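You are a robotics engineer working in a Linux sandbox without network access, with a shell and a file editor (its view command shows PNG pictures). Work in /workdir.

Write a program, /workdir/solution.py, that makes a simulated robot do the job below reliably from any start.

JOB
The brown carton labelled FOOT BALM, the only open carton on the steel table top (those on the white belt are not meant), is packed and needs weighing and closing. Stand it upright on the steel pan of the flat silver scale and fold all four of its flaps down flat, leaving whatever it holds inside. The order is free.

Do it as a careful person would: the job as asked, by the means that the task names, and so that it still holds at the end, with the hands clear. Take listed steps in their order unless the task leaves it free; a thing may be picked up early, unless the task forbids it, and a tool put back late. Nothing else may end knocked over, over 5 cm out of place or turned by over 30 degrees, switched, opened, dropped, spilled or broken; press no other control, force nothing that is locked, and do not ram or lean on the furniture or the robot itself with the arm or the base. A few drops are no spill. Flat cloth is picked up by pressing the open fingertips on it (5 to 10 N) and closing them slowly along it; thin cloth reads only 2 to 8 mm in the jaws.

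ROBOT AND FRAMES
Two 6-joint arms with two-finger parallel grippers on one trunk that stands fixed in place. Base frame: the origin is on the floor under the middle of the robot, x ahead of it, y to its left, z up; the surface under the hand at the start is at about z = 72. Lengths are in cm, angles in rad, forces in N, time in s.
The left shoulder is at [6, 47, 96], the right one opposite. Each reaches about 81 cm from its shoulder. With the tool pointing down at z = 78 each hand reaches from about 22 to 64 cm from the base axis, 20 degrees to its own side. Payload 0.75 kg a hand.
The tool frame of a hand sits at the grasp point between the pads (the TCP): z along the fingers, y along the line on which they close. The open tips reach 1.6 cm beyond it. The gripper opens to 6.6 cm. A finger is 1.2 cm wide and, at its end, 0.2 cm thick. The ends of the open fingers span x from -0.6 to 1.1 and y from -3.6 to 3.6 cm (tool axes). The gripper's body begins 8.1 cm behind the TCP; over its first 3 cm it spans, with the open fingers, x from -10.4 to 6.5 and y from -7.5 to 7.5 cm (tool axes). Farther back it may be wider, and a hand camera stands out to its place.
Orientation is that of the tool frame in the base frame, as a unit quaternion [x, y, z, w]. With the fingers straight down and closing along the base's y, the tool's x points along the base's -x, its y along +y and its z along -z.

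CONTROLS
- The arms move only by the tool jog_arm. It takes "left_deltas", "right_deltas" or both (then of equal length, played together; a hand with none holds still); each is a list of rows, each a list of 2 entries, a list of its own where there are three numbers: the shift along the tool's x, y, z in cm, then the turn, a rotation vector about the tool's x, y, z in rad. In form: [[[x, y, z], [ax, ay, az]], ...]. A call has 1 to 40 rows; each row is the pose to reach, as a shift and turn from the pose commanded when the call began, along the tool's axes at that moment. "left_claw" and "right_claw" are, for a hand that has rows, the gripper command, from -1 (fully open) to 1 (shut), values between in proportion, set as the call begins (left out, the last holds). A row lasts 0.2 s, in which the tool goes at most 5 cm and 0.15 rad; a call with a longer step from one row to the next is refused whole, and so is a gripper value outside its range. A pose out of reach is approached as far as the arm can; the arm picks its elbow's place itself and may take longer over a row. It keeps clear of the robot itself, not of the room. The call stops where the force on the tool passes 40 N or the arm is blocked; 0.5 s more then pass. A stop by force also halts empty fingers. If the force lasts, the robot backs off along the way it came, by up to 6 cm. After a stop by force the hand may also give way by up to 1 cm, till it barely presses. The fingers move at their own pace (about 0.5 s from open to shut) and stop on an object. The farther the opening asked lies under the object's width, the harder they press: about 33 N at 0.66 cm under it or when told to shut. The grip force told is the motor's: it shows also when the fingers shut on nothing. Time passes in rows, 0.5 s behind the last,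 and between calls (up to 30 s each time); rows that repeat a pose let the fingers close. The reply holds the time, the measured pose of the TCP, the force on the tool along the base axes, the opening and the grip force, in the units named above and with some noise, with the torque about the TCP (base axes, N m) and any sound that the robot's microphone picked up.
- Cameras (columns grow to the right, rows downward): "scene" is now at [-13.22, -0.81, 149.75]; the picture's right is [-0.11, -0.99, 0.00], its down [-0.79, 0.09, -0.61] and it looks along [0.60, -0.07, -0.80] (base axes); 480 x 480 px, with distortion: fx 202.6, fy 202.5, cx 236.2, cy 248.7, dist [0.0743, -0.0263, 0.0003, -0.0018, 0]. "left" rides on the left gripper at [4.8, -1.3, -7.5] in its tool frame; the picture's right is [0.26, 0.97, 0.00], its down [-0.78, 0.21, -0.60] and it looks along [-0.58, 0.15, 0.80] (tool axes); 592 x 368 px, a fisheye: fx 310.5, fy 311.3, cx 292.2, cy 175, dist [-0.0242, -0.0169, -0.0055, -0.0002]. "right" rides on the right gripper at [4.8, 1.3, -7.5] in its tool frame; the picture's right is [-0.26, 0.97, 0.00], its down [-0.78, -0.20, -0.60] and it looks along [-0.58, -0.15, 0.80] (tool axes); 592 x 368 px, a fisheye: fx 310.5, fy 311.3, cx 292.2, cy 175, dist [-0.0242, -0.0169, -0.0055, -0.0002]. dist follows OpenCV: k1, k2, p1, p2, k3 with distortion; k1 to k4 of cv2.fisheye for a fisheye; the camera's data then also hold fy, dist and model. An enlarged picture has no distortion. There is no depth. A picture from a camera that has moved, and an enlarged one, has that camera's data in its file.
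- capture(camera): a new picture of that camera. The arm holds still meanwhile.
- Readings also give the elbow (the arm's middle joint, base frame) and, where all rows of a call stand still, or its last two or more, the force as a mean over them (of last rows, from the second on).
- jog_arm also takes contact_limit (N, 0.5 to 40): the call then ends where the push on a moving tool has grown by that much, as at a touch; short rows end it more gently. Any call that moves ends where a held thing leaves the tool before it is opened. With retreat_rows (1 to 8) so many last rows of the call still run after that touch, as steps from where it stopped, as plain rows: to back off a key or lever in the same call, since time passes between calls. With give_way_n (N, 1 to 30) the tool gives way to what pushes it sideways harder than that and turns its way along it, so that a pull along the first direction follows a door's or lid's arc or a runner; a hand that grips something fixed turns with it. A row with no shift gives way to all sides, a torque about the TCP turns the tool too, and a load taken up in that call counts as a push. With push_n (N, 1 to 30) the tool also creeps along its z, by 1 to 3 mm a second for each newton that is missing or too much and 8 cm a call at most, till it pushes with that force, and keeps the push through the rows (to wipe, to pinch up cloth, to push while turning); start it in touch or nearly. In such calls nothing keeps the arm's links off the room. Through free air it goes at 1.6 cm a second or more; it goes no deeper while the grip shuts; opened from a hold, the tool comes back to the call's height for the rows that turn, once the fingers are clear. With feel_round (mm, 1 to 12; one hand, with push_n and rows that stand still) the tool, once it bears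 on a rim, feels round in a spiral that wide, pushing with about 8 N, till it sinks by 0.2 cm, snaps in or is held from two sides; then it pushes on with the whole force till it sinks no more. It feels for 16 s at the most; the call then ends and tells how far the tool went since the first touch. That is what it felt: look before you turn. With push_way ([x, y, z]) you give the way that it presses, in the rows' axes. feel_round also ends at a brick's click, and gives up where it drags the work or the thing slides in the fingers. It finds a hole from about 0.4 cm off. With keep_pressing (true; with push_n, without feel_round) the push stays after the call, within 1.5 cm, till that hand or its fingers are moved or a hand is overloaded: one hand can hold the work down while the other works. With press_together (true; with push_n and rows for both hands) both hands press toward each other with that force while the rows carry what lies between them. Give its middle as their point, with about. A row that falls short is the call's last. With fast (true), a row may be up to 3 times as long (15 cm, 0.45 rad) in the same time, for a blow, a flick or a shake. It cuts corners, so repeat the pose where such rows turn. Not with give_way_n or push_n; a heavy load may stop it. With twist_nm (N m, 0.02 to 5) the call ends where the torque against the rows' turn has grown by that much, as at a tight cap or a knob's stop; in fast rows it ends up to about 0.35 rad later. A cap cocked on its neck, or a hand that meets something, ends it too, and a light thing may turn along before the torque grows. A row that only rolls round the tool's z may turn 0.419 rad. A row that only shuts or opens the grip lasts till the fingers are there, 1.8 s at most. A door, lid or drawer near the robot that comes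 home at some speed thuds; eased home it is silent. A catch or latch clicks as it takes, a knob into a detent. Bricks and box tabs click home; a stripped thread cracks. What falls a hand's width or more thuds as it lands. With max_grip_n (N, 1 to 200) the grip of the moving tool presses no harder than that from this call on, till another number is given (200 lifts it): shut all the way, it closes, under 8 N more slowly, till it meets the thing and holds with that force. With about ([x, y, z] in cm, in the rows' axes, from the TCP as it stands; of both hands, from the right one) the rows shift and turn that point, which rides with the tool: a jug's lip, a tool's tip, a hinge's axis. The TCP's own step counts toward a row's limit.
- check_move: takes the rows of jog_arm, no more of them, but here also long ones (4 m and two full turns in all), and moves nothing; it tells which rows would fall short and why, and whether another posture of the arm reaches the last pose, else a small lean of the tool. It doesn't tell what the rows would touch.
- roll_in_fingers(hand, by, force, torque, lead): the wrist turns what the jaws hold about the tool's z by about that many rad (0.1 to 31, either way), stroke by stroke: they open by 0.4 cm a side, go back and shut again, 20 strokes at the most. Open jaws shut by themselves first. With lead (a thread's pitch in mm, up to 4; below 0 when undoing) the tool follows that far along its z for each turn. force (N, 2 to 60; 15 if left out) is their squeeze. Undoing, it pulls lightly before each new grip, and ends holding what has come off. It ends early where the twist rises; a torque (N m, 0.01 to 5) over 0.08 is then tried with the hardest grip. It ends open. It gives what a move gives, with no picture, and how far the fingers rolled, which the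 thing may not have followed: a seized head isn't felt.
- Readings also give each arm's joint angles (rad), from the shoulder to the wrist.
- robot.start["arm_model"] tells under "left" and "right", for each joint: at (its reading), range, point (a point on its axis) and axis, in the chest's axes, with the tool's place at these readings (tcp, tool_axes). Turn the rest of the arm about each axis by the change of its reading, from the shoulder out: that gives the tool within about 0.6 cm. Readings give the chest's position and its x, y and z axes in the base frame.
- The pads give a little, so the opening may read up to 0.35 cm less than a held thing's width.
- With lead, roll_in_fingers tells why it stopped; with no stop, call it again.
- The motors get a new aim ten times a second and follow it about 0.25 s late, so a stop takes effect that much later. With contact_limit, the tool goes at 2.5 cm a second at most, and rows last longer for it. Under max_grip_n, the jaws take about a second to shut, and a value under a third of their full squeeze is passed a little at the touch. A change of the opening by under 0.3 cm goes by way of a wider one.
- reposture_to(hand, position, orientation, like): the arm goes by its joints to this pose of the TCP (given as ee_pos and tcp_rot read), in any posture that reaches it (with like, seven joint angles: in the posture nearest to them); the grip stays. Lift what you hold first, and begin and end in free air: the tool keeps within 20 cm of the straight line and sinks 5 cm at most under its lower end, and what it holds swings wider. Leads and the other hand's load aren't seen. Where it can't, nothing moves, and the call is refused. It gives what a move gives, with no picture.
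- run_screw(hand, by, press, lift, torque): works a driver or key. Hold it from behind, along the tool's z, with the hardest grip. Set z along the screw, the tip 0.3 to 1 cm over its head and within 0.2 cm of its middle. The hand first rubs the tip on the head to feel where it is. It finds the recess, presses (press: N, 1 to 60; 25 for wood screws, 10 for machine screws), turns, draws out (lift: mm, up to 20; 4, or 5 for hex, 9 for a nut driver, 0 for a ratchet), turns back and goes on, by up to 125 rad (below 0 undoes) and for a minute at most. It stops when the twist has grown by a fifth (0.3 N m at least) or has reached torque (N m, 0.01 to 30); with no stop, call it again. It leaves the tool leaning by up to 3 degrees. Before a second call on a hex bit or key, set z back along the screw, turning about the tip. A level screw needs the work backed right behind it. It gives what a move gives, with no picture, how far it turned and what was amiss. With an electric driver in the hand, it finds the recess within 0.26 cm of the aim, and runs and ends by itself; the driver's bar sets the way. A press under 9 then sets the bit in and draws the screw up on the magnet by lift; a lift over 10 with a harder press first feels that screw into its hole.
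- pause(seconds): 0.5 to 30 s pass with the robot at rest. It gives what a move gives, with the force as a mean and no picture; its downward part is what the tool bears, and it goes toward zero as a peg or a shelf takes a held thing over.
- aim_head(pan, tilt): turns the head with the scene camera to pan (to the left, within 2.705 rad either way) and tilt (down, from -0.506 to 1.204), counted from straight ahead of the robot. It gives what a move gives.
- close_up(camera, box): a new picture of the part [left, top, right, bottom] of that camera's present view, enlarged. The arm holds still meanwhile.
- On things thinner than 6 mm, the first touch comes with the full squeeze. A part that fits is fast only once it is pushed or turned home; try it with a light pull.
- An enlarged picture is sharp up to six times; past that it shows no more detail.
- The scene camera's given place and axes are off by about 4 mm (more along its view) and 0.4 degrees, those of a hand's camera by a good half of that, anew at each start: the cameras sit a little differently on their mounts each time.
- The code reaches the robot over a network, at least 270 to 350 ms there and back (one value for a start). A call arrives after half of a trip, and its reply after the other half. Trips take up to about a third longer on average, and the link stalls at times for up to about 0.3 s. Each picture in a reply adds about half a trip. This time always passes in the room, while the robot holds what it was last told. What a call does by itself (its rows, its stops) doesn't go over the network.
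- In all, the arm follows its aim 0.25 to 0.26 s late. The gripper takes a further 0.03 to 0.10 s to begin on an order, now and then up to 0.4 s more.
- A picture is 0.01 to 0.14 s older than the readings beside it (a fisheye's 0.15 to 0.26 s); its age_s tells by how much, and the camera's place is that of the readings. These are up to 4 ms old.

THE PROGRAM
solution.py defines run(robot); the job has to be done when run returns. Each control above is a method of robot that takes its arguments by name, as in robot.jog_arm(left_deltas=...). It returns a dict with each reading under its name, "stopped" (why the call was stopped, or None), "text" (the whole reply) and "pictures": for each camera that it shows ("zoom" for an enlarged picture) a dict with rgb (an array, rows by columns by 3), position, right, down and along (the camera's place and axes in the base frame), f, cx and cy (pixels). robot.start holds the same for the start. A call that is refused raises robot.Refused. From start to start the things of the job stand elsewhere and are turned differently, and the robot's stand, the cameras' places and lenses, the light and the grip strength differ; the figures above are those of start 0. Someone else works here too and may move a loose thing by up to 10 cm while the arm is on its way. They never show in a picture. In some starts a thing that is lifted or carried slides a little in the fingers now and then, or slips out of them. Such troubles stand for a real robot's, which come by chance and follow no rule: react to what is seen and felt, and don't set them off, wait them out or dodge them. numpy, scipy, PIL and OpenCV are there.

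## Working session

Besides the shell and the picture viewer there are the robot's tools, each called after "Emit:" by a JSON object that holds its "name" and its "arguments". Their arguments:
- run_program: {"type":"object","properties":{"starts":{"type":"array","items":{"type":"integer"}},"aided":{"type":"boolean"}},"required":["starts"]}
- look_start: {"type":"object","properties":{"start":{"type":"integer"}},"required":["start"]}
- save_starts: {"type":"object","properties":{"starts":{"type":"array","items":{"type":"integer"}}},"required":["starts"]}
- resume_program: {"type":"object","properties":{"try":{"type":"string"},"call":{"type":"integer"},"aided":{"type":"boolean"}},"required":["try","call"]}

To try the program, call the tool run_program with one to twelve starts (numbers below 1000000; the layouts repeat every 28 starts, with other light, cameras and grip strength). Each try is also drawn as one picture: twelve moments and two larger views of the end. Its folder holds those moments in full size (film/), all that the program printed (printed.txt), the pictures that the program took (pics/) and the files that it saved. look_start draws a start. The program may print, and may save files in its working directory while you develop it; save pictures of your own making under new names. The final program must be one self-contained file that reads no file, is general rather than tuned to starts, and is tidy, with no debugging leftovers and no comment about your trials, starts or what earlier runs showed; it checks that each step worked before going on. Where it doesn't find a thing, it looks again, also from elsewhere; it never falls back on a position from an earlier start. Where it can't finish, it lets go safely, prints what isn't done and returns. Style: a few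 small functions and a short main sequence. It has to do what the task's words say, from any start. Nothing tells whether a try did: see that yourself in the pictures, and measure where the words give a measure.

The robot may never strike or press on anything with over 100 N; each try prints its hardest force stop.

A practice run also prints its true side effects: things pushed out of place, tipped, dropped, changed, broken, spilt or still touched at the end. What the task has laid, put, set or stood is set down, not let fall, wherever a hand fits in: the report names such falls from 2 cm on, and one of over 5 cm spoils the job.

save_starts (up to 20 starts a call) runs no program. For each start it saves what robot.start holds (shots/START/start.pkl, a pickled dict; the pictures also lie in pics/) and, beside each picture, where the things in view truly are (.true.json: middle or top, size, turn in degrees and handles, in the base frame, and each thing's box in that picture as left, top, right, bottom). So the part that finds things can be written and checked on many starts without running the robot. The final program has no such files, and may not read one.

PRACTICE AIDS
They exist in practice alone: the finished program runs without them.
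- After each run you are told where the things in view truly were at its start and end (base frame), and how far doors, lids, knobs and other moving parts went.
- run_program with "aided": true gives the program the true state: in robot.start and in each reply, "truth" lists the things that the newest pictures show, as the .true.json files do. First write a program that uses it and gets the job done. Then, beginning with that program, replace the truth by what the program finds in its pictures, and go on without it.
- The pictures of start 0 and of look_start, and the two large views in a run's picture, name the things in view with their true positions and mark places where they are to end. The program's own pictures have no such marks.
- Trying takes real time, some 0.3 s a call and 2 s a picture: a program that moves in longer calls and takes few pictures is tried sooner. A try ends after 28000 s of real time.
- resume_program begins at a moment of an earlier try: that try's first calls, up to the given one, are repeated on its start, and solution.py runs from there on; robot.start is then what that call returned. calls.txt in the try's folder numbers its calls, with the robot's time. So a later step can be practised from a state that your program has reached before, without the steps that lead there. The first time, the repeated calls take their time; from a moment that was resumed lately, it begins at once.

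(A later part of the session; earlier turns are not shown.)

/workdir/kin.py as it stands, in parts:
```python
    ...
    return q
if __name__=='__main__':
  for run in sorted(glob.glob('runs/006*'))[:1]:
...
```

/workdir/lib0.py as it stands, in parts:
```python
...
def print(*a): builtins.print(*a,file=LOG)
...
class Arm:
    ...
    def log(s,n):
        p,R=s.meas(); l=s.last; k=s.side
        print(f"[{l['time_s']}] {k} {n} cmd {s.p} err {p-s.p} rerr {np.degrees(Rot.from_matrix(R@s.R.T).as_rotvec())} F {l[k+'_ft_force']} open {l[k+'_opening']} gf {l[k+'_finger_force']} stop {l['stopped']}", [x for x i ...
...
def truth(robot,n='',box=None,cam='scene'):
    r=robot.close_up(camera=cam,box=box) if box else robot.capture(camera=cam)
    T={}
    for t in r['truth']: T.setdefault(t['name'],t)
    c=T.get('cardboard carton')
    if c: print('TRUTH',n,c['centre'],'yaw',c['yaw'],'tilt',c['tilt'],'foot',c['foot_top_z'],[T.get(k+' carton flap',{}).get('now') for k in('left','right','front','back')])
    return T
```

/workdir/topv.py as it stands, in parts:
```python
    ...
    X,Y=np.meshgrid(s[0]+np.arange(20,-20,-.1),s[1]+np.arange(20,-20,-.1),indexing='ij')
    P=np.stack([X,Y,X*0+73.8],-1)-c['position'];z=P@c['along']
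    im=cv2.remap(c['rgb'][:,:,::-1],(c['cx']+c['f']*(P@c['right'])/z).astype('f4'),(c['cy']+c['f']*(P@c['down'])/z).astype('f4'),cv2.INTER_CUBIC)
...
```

View /workdir/v/b.png

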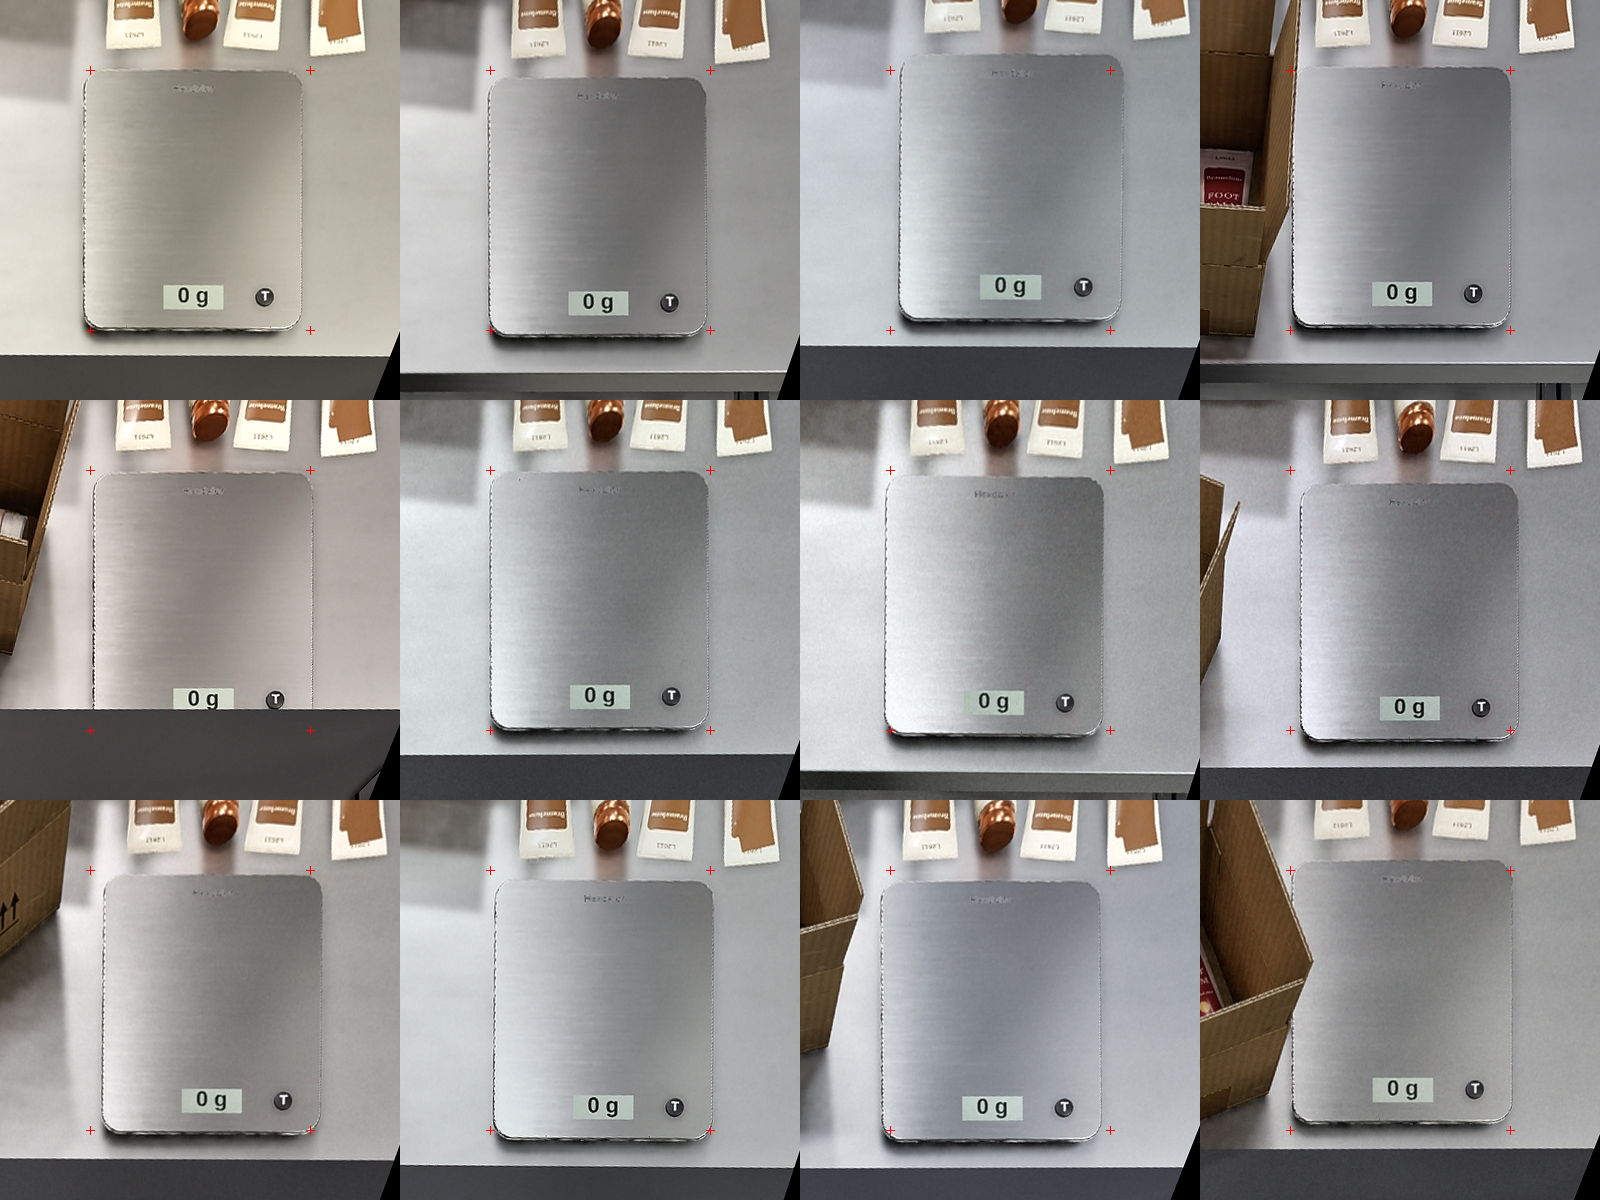

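```bash
cd /workdir && cat > p_head.py <<'E'
"""Stand the open carton on the scale's pan and fold its four flaps flat. Lengths in cm, angles in rad."""
import cv2
import numpy as np
from scipy.ndimage import map_coordinates
from scipy.spatial.transform import Rotation as Rot

UP = np.array([0.0, 0.0, 1.0])
TABLE, PAN = 72.0, 73.8
FLAT = np.pi / 2

# The carton's sides are numbered anticlockwise; 0 and 2 are the short ones.
SHORT, LONG = (0, 2), (1, 3)
NORMAL = np.array([[1.0, 0, 0], [0, 1, 0], [-1, 0, 0], [0, -1, 0]])
WALL_OUT = np.array([9.33, 6.93] * 2)
WALL_HALF = np.array([7.1, 9.5] * 2)
FLAP_HALF = np.array([6.5, 9.4] * 2)
HINGE_Z = np.array([11.13, 11.48] * 2)
FLAP_LENGTH, BOARD = 6.75, 0.34


def unit(v):
    return v / np.linalg.norm(v, axis=-1, keepdims=True)


def wrap(angle, period=2 * np.pi):
    return (angle + period / 2) % period - period / 2


def turned(angle):
    return Rot.from_rotvec(angle * UP).as_matrix()


E
cat > p_vision.py <<'E'
class Carton:
    """The carton as ten numbers: middle of its bottom, roll, pitch, yaw and the four flap angles."""

    def __init__(self, state):
        self.state = np.array(state, float)
        self.pos, self.yaw, self.flaps = self.state[:3], self.state[5], self.state[6:]
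        self.rot = Rot.from_euler("xyz", self.state[3:6]).as_matrix()

    def changed(self, index, value):
        state = self.state.copy()
        state[index] = value
        return Carton(state)

    def hinge(self, side):
        return self.pos + self.rot @ (NORMAL[side] * WALL_OUT[side] + UP * HINGE_Z[side])

    def outward(self, side):
        return turned(self.yaw) @ NORMAL[side]

    def boards(self):
        """Middles and half axes of the four walls and the four flaps."""
        along = np.cross(UP, NORMAL)
        sin, cos = np.sin(self.flaps)[:, None], np.cos(self.flaps)[:, None]
        foot, rise = NORMAL * WALL_OUT[:, None], UP * HINGE_Z[:, None] / 2
        reach = (UP * cos - NORMAL * sin) * FLAP_LENGTH / 2
        walls = np.stack([along * WALL_HALF[:, None], NORMAL * BOARD / 2, rise], 1)
        flaps = np.stack([along * FLAP_HALF[:, None], (NORMAL * cos + UP * sin) * BOARD / 2, reach], 1)
        middles = np.vstack([foot + rise, foot + 2 * rise + reach])
        return self.pos + middles @ self.rot.T, np.vstack([walls, flaps]) @ self.rot.T

    def edge_points(self):
        middles, axes = self.boards()
        return middles[EDGE_BOARD] + np.einsum("ni,nij->nj", EDGE_SPOT, axes[EDGE_BOARD])

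    def edges_in_sight(self, eye):
        middles, axes = self.boards()
        inverse = np.linalg.inv(axes)
        start = (self.edge_points() - middles[:, None]) @ inverse
        ray = (eye - middles[:, None]) @ inverse - start + 1e-9
        size = np.array([0.995, 0.8, 0.99])
        low, high = (-size - start) / ray, (size - start) / ray
        enter, leave = np.minimum(low, high).max(2), np.maximum(low, high).min(2)
        return ~((enter < leave) & (leave > 0)).any(0)

    def corners(self):
        middles, axes = self.boards()
        return (middles[:, None] + np.array([[-1, 1, -1], [1, 1, -1], [1, 1, 1], [-1, 1, 1]]) @ axes).reshape(-1, 3)


def edge_samples():
    """Spots along the boards' edges: which board, where on it, and along which of its axes the edge runs."""
    across, upward = np.linspace(-0.92, 0.92, 16), np.linspace(-0.8, 0.85, 8)
    rows = []
    for board in range(8):
        for face in (1,) if board < 4 else (1, -1):
            rows += [(board, s, face, end, 0) for end in ((-1, 1) if board < 4 else (1,)) for s in across]
            rows += [(board, end, face, s, 2) for end in (-1, 1) for s in upward]
    rows = np.array(rows)
    return rows[:, 0].astype(int), rows[:, 1:4], rows[:, 4].astype(int)


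EDGE_BOARD, EDGE_SPOT, EDGE_AXIS = edge_samples()


class Picture:
    """An enlarged picture, with its pixels sorted into card and robot, and its gradients."""

    def __init__(self, shot, shift=(0.0, 0.0)):
        self.eye, self.f = np.array(shot["position"]), shot["f"]
        self.axes = np.array([shot["right"], shot["down"], shot["along"]])
        self.centre = np.array([shot["cx"], shot["cy"]]) + self.f * np.array(shift)
        rgb = shot["rgb"].astype(np.float32) + 6
        top = rgb.max(2)
        pale = (top - rgb.min(2) < 0.25 * top) & (top > 90)
        rgb /= np.median(rgb[pale], 0) if pale.any() else 180.0
        red, green, blue = cv2.split(cv2.GaussianBlur(rgb, (0, 0), 1.0))
        warmth = (red - blue) / np.maximum(red, blue)
        self.card = (warmth > 0.24) & (red > green)
        self.robot = (warmth < 0.15) & (green < 0.5)
        self.light = np.log(cv2.GaussianBlur(rgb.mean(2), (0, 0), 0.7))
        self.slopes = [np.gradient(layer)[::-1] for layer in (self.light, 2 * warmth)]
        solid = cv2.morphologyEx(self.robot.astype(np.uint8), cv2.MORPH_OPEN, np.ones((4, 4)))
        self.hidden = cv2.dilate(solid, np.ones((7, 7))) > 0

    def pixel(self, points):
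        ray = (points - self.eye) @ self.axes.T
        return self.centre + self.f * ray[..., :2] / ray[..., 2:]

    def at(self, layer, pixels, outside=0.0):
        return map_coordinates(layer, [pixels[..., 1], pixels[..., 0]], np.float32, order=1, cval=outside)

    def edge_strength(self, pixels, normals):
        """From 0 to 1: how clear an edge runs square to these normals."""
        across = along = 0
        for slope in self.slopes:
            dx, dy = (self.at(layer, pixels) for layer in slope)
            across = across + (dx * normals[..., 0] + dy * normals[..., 1]) ** 2
            along = along + (dx * normals[..., 1] - dy * normals[..., 0]) ** 2
        strength = np.sqrt(np.maximum(across - 2 * along, 0))
        return strength / (strength + 0.08) * (1 - self.at(self.hidden, pixels, 1.0))


def carton_edges(picture, carton):
    """Pixels and normals of the carton's edge spots, and which of them the camera can see."""
    points = carton.edge_points()
    pixels = picture.pixel(points)
    run = unit(picture.pixel(points + 0.01 * carton.boards()[1][EDGE_BOARD, EDGE_AXIS]) - pixels)
    return pixels, run[:, ::-1] * [1, -1], carton.edges_in_sight(picture.eye)


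def outline_match(picture, carton):
    """Up to 1: how well the carton's outline parts brown from the rest of the picture."""
    hull = cv2.convexHull(picture.pixel(carton.corners()).astype(np.float32))[:, 0]
    shape = np.zeros(picture.card.shape, np.uint8)
    for size, value in ((1.18, 2), (1.0, 1)):
        cv2.fillConvexPoly(shape, (hull.mean(0) + size * (hull - hull.mean(0))).round().astype(np.int32), value)
    inside, ring = (shape == 1) & ~picture.robot, shape == 2
    area = max(inside.sum(), 0.6 * cv2.contourArea(hull))
    return (2 * picture.card[inside].sum() - inside.sum() - picture.card[ring].sum()) / area


def edge_match(picture, carton, boards=slice(0, 8)):
    """The evidence for these boards' edges, less what chance would give."""
    pixels, normals, seen = carton_edges(picture, carton)
    seen &= np.isin(EDGE_BOARD, np.arange(8)[boards]) & (picture.at(picture.hidden, pixels, 1.0) < 0.5)
    return (picture.edge_strength(pixels[seen], normals[seen]) - 0.25).sum()


def snap(picture, guess, blur):
    """Pull the carton's edges onto the picture's, seeking them within about blur cm at first."""
    slack = np.array([2, 2, 1, 0.04, 0.04, 0.2] + [0.2] * 4)
    carton = guess
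    for width in np.geomspace(blur * picture.f / np.linalg.norm(guess.pos - picture.eye), 1.0, 9):
        pixels, normals, seen = carton_edges(picture, carton)
        moved = [picture.pixel(Carton(carton.state + step).edge_points()) for step in np.diag(slack) * 1e-3]
        gain = (1e3 * ((moved - pixels) * normals).sum(2)).T[seen]
        offsets = np.linspace(-2.5, 2.5, 2 * int(4 * width) + 3) * width
        normals = normals[seen, None]
        strength = picture.edge_strength(pixels[seen, None] + offsets[:, None] * normals, normals) ** 3
        prior, step = (guess.state - carton.state) / slack, np.zeros(10)
        for _ in range(5):
            votes = strength * np.exp(-0.5 * ((offsets - (gain @ step)[:, None]) / width) ** 2)
            total = votes.sum(1) + 1e-9
            weight = total / (total + 0.1) / (3 * width) ** 2
            step = np.linalg.solve(gain.T @ (weight[:, None] * gain) + np.eye(10),
                                   gain.T @ (weight * (votes @ offsets) / total) + prior)
        carton = Carton(carton.state + step * slack)
    return carton


def read_flap(picture, carton, side):
    """The carton with this flap at the angle that the picture bears out best."""
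    options = [carton.changed(6 + side, angle) for angle in np.radians(np.arange(-40, 125, 1.5))]
    return max(options, key=lambda c: edge_match(picture, c) + 150 * outline_match(picture, c))


def search_carton(picture, flaps, xs, ys):
    """The likeliest few places of the carton among these, standing on the table."""
    spots = np.array([(x, y, TABLE + 0.8) for x in xs for y in ys])
    vote = picture.card * 2.0 - 1 + picture.robot
    found = []
    for yaw in np.arange(0, np.pi, np.pi / 18):
        shape = Carton([0, 0, 0, 0, 0, yaw, *flaps])
        body = (shape.edge_points()[::5] - 9 * UP) * 0.9 + 9 * UP
        score = picture.at(vote, picture.pixel(spots[:, None] + body), -1).mean(1)
        found += [(value, shape, spot) for value, spot in zip(score, spots) if value > 0.25]
    found.sort(key=lambda item: -item[0])
    options = [shape.changed(slice(0, 3), spot) for _, shape, spot in found[:900]]
    options.sort(key=lambda c: -outline_match(picture, c))
    best = []
    for option in options:
        if len(best) < 5 and all(np.linalg.norm(option.pos - b.pos) > 6 or abs(wrap(option.yaw - b.yaw, np.pi)) > 0.4
                                 for b in best):
            best.append(option)
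    return best


E
cat > tv.py <<'E'
exec(open('p_head.py').read()+open('p_vision.py').read())
import pickle,glob,sys,time
np.set_printoptions(precision=2, suppress=True, linewidth=200)
def true_carton(tr):
    T={t['name']:t for t in tr}
    try: P=[np.array(T[n+' carton flap']['pivot']) for n in('right','back','left','front')]; c=T['cardboard carton']
    except KeyError: return None
    u=unit(P[0]-P[2]); v=unit(P[1]-P[3]); w=unit(np.cross(u,v)); R=np.column_stack([u,np.cross(w,u),w])
    e=Rot.from_matrix(R).as_euler('xyz')
    if c['tilt']==0: e[:2]=0; w=UP
    return Carton([*(np.array(c['centre'])-5.67*w),*e,*np.radians([T[n+' carton flap']['now'] for n in('right','back','left','front')])])
def align(c,t):
    if abs(wrap(c.yaw-t.yaw))>np.pi/2:
        R=c.rot@turned(np.pi); return Carton([*c.pos,*Rot.from_matrix(R).as_euler('xyz'),*np.roll(c.flaps,2)])
    return c
def err(c,t):
    c=align(c,t); d=c.state-t.state; d[3:]=np.degrees(wrap(d[3:])); return d
def draw(shot,pic,c,s=1.5):
    im=cv2.resize(shot['rgb'][:,:,::-1],None,fx=s,fy=s,interpolation=cv2.INTER_CUBIC)
    px,n,seen=carton_edges(pic,c)
    for p in px[seen]: cv2.circle(im,tuple(((p+.5)*s*4-2).astype(int)),4,(0,255,0),-1,cv2.LINE_AA,2)
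    return im
if __name__=='__main__':
  ims=[]
  for f in sorted(glob.glob('runs/006_start7/d*.pkl'))[2:]:
    d=pickle.load(open(f,'rb')); t=true_carton(d['truth'])
    if t is None: continue
    pic=Picture(d['pic']); t0=time.time(); c=snap(pic,t,1.2)
    print(d['tag'].ljust(14),err(c,t).round(1),'%.0f %.2f'%(edge_match(pic,c),outline_match(pic,c)),'%.2fs'%(time.time()-t0))
    ims.append(draw(d['pic'],pic,c,1.3))
  ims=[ims[i] for i in(0,5,-9,-5,-4,-2)]
  cv2.imwrite('v/b.png',np.vstack([np.hstack(ims[:3]),np.hstack(ims[3:])]))
E
python3 tv.py
```

```text
start          [-0.1 -0.2 -0.7 -0.  -0.1 -0.7 -0.4  0.1 -1.1 -1.8] 131 0.85 0.21s
over           [-0.1 -0.2 -0.7 -0.  -0.1 -0.7 -0.4  0.1 -1.2 -1.8] 132 0.85 0.22s
shut           [-0.1 -0.2 -0.6 -0.1  0.1 -0.5  0.  -0.  -1.  -1.4] 115 0.81 0.22s
lifted         [-0.2 -0.1 -0.6  0.1 -0.3 -0.5 -0.3  0.1 -1.6 -1.9] 119 0.76 0.24s
carry          [-0.2 -0.2 -0.6  0.3 -0.3 -0.7 -0.2  0.2 -1.7 -1.8] 124 0.78 0.23s
carry          [-0.3 -0.2 -0.7  0.1 -0.4 -0.6 -0.3 -0.4 -2.1 -0.9] 125 0.75 0.19s
carry          [-0.2 -0.2 -0.5  0.2 -0.4 -0.6 -0.7 -0.9 -2.   0.1] 116 0.73 0.19s
carry          [-0.3 -0.2 -0.7 -0.1 -0.1 -0.2  0.6 -0.6 -2.8 -0.9] 111 0.73 0.21s
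set            [-0.2 -0.3 -0.5  0.1  0.6 -0.5  0.9 -0.6 -0.2  0.1] 106 0.70 0.22s
free           [-0.1 -0.3 -0.7  0.1  0.1 -0.4  0.5 -0.5 -1.5 -0.8] 128 0.78 0.21s
over           [-0.3 -0.3 -0.7  0.1 -0.3 -0.4  0.  -0.4 -1.5 -0.7] 114 0.78 0.22s
shut           [-0.2 -0.3 -0.8 -0.1 -0.1 -0.6  0.3 20.2 -1.9 -0.9] 99 0.73 0.24s
lifted         [-0.3 -0.3 -0.6  0.4 -0.2 -0.6  0.1 22.9 -2.8 -0.8] 107 0.71 0.24s
carry          [-0.3 -0.3 -0.7  0.3  0.  -0.6  0.2 22.8 -2.6 -0.7] 104 0.70 0.19s
carry          [-0.3 -0.3 -0.6  0.3 -0.2 -0.3  0.2 -1.  -1.  -1.1] 92 0.70 0.25s
carry          [-0.4 -0.4 -0.5  0.3  0.2 -0.3  0.6  0.1  0.9 -0.2] 79 0.83 0.19s
carry          [-0.5 -0.4 -0.4 -0.2 -0.2 -0.5  0.8  1.2 -0.6 -0.7] 69 0.83 0.21s
set            [-0.7 -0.4 -0.  -0.3  0.8 -1.2  3.   1.  -1.5  0.2] 76 0.79 0.19s
free           [-0.6 -0.4 -0.2 -0.1  0.2 -1.2  3.5  1.3 -1.   0.3] 107 0.91 0.19s
fold_left_78   [-0.6 -0.4 -0.2 -0.2  0.3 -1.2  3.7  0.6  0.9  0.6] 122 0.87 0.18s
fold_right_78  [-0.6 -0.4 -0.3  0.   0.6 -1.2  0.6  0.2  0.2  0.2] 105 0.88 0.19s
fold_front_78  [-1.1 -0.3  0.4 -0.1  1.3 -1.4  0.  16.3  0.   1.4] 87 0.82 0.19s
fold_back_78   [-1.4 -0.3  0.8  0.6  2.7 -2.4  0.   2.8  0.   0.9] 68 0.90 0.15s
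end            [-1.4 -0.3  0.8  0.6  2.7 -2.4  0.   2.8  0.   0.8] 70 0.89 0.15s
```

```bash
cd /workdir && ls && cat p_head.py && cat p_vision.py
```

```text
cat.py
e1.py
e2.py
e3.py
fitk.py
fitk2.py
kin.py
lib0.py
mont.py
p_head.py
p_vision.py
pics
runs
shots
solution.py
start0
tab.py
topv.py
tv.py
v
"""Stand the open carton on the scale's pan and fold its four flaps flat. Lengths in cm, angles in rad."""
import cv2
import numpy as np
from scipy.ndimage import map_coordinates
from scipy.spatial.transform import Rotation as Rot

UP = np.array([0.0, 0.0, 1.0])
TABLE, PAN = 72.0, 73.8
FLAT = np.pi / 2

# The carton's sides are numbered anticlockwise; 0 and 2 are the short ones.
SHORT, LONG = (0, 2), (1, 3)
NORMAL = np.array([[1.0, 0, 0], [0, 1, 0], [-1, 0, 0], [0, -1, 0]])
WALL_OUT = np.array([9.33, 6.93] * 2)
WALL_HALF = np.array([7.1, 9.5] * 2)
FLAP_HALF = np.array([6.5, 9.4] * 2)
HINGE_Z = np.array([11.13, 11.48] * 2)
FLAP_LENGTH, BOARD = 6.75, 0.34


def unit(v):
    return v / np.linalg.norm(v, axis=-1, keepdims=True)


def wrap(angle, period=2 * np.pi):
    return (angle + period / 2) % period - period / 2


def turned(angle):
    return Rot.from_rotvec(angle * UP).as_matrix()


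class Carton:
    """The carton as ten numbers: middle of its bottom, roll, pitch, yaw and the four flap angles."""

    def __init__(self, state):
        self.state = np.array(state, float)
        self.pos, self.yaw, self.flaps = self.state[:3], self.state[5], self.state[6:]
        self.rot = Rot.from_euler("xyz", self.state[3:6]).as_matrix()

    def changed(self, index, value):
        state = self.state.copy()
        state[index] = value
        return Carton(state)

    def hinge(self, side):
        return self.pos + self.rot @ (NORMAL[side] * WALL_OUT[side] + UP * HINGE_Z[side])

    def outward(self, side):
        return turned(self.yaw) @ NORMAL[side]

    def boards(self):
        """Middles and half axes of the four walls and the four flaps."""
        along = np.cross(UP, NORMAL)
        sin, cos = np.sin(self.flaps)[:, None], np.cos(self.flaps)[:, None]
        foot, rise = NORMAL * WALL_OUT[:, None], UP * HINGE_Z[:, None] / 2
        reach = (UP * cos - NORMAL * sin) * FLAP_LENGTH / 2
        walls = np.stack([along * WALL_HALF[:, None], NORMAL * BOARD / 2, rise], 1)
        flaps = np.stack([along * FLAP_HALF[:, None], (NORMAL * cos + UP * sin) * BOARD / 2, reach], 1)
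        middles = np.vstack([foot + rise, foot + 2 * rise + reach])
        return self.pos + middles @ self.rot.T, np.vstack([walls, flaps]) @ self.rot.T

    def edge_points(self):
        middles, axes = self.boards()
        return middles[EDGE_BOARD] + np.einsum("ni,nij->nj", EDGE_SPOT, axes[EDGE_BOARD])

    def edges_in_sight(self, eye):
        middles, axes = self.boards()
        inverse = np.linalg.inv(axes)
        start = (self.edge_points() - middles[:, None]) @ inverse
        ray = (eye - middles[:, None]) @ inverse - start + 1e-9
        size = np.array([0.995, 0.8, 0.99])
        low, high = (-size - start) / ray, (size - start) / ray
        enter, leave = np.minimum(low, high).max(2), np.maximum(low, high).min(2)
        return ~((enter < leave) & (leave > 0)).any(0)

    def corners(self):
        middles, axes = self.boards()
        return (middles[:, None] + np.array([[-1, 1, -1], [1, 1, -1], [1, 1, 1], [-1, 1, 1]]) @ axes).reshape(-1, 3)


def edge_samples():
    """Spots along the boards' edges: which board, where on it, and along which of its axes the edge runs."""
    across, upward = np.linspace(-0.92, 0.92, 16), np.linspace(-0.8, 0.85, 8)
    rows = []
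    for board in range(8):
        for face in (1,) if board < 4 else (1, -1):
            rows += [(board, s, face, end, 0) for end in ((-1, 1) if board < 4 else (1,)) for s in across]
            rows += [(board, end, face, s, 2) for end in (-1, 1) for s in upward]
    rows = np.array(rows)
    return rows[:, 0].astype(int), rows[:, 1:4], rows[:, 4].astype(int)


EDGE_BOARD, EDGE_SPOT, EDGE_AXIS = edge_samples()


class Picture:
    """An enlarged picture, with its pixels sorted into card and robot, and its gradients."""

    def __init__(self, shot, shift=(0.0, 0.0)):
        self.eye, self.f = np.array(shot["position"]), shot["f"]
        self.axes = np.array([shot["right"], shot["down"], shot["along"]])
        self.centre = np.array([shot["cx"], shot["cy"]]) + self.f * np.array(shift)
        rgb = shot["rgb"].astype(np.float32) + 6
        top = rgb.max(2)
        pale = (top - rgb.min(2) < 0.25 * top) & (top > 90)
        rgb /= np.median(rgb[pale], 0) if pale.any() else 180.0
        red, green, blue = cv2.split(cv2.GaussianBlur(rgb, (0, 0), 1.0))
        warmth = (red - blue) / np.maximum(red, blue)
        self.card = (warmth > 0.24) & (red > green)
        self.robot = (warmth < 0.15) & (green < 0.5)
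        self.light = np.log(cv2.GaussianBlur(rgb.mean(2), (0, 0), 0.7))
        self.slopes = [np.gradient(layer)[::-1] for layer in (self.light, 2 * warmth)]
        solid = cv2.morphologyEx(self.robot.astype(np.uint8), cv2.MORPH_OPEN, np.ones((4, 4)))
        self.hidden = cv2.dilate(solid, np.ones((7, 7))) > 0

    def pixel(self, points):
        ray = (points - self.eye) @ self.axes.T
        return self.centre + self.f * ray[..., :2] / ray[..., 2:]

    def at(self, layer, pixels, outside=0.0):
        return map_coordinates(layer, [pixels[..., 1], pixels[..., 0]], np.float32, order=1, cval=outside)

    def edge_strength(self, pixels, normals):
        """From 0 to 1: how clear an edge runs square to these normals."""
        across = along = 0
        for slope in self.slopes:
            dx, dy = (self.at(layer, pixels) for layer in slope)
            across = across + (dx * normals[..., 0] + dy * normals[..., 1]) ** 2
            along = along + (dx * normals[..., 1] - dy * normals[..., 0]) ** 2
        strength = np.sqrt(np.maximum(across - 2 * along, 0))
        return strength / (strength + 0.08) * (1 - self.at(self.hidden, pixels, 1.0))


def carton_edges(picture, carton):
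    """Pixels and normals of the carton's edge spots, and which of them the camera can see."""
    points = carton.edge_points()
    pixels = picture.pixel(points)
    run = unit(picture.pixel(points + 0.01 * carton.boards()[1][EDGE_BOARD, EDGE_AXIS]) - pixels)
    return pixels, run[:, ::-1] * [1, -1], carton.edges_in_sight(picture.eye)


def outline_match(picture, carton):
    """Up to 1: how well the carton's outline parts brown from the rest of the picture."""
    hull = cv2.convexHull(picture.pixel(carton.corners()).astype(np.float32))[:, 0]
    shape = np.zeros(picture.card.shape, np.uint8)
    for size, value in ((1.18, 2), (1.0, 1)):
        cv2.fillConvexPoly(shape, (hull.mean(0) + size * (hull - hull.mean(0))).round().astype(np.int32), value)
    inside, ring = (shape == 1) & ~picture.robot, shape == 2
    area = max(inside.sum(), 0.6 * cv2.contourArea(hull))
    return (2 * picture.card[inside].sum() - inside.sum() - picture.card[ring].sum()) / area


def edge_match(picture, carton, boards=slice(0, 8)):
    """The evidence for these boards' edges, less what chance would give."""
    pixels, normals, seen = carton_edges(picture, carton)
    seen &= np.isin(EDGE_BOARD, np.arange(8)[boards]) & (picture.at(picture.hidden, pixels, 1.0) < 0.5)
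    return (picture.edge_strength(pixels[seen], normals[seen]) - 0.25).sum()


def snap(picture, guess, blur):
    """Pull the carton's edges onto the picture's, seeking them within about blur cm at first."""
    slack = np.array([2, 2, 1, 0.04, 0.04, 0.2] + [0.2] * 4)
    carton = guess
    for width in np.geomspace(blur * picture.f / np.linalg.norm(guess.pos - picture.eye), 1.0, 9):
        pixels, normals, seen = carton_edges(picture, carton)
        moved = [picture.pixel(Carton(carton.state + step).edge_points()) for step in np.diag(slack) * 1e-3]
        gain = (1e3 * ((moved - pixels) * normals).sum(2)).T[seen]
        offsets = np.linspace(-2.5, 2.5, 2 * int(4 * width) + 3) * width
        normals = normals[seen, None]
        strength = picture.edge_strength(pixels[seen, None] + offsets[:, None] * normals, normals) ** 3
        prior, step = (guess.state - carton.state) / slack, np.zeros(10)
        for _ in range(5):
            votes = strength * np.exp(-0.5 * ((offsets - (gain @ step)[:, None]) / width) ** 2)
            total = votes.sum(1) + 1e-9
            weight = total / (total + 0.1) / (3 * width) ** 2
            step = np.linalg.solve(gain.T @ (weight[:, None] * gain) + np.eye(10),
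                                   gain.T @ (weight * (votes @ offsets) / total) + prior)
        carton = Carton(carton.state + step * slack)
    return carton


def read_flap(picture, carton, side):
    """The carton with this flap at the angle that the picture bears out best."""
    options = [carton.changed(6 + side, angle) for angle in np.radians(np.arange(-40, 125, 1.5))]
    return max(options, key=lambda c: edge_match(picture, c) + 150 * outline_match(picture, c))


def search_carton(picture, flaps, xs, ys):
    """The likeliest few places of the carton among these, standing on the table."""
    spots = np.array([(x, y, TABLE + 0.8) for x in xs for y in ys])
    vote = picture.card * 2.0 - 1 + picture.robot
    found = []
    for yaw in np.arange(0, np.pi, np.pi / 18):
        shape = Carton([0, 0, 0, 0, 0, yaw, *flaps])
        body = (shape.edge_points()[::5] - 9 * UP) * 0.9 + 9 * UP
        score = picture.at(vote, picture.pixel(spots[:, None] + body), -1).mean(1)
        found += [(value, shape, spot) for value, spot in zip(score, spots) if value > 0.25]
    found.sort(key=lambda item: -item[0])
    options = [shape.changed(slice(0, 3), spot) for _, shape, spot in found[:900]]
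    options.sort(key=lambda c: -outline_match(picture, c))
    best = []
    for option in options:
        if len(best) < 5 and all(np.linalg.norm(option.pos - b.pos) > 6 or abs(wrap(option.yaw - b.yaw, np.pi)) > 0.4
                                 for b in best):
            best.append(option)
    return best
```

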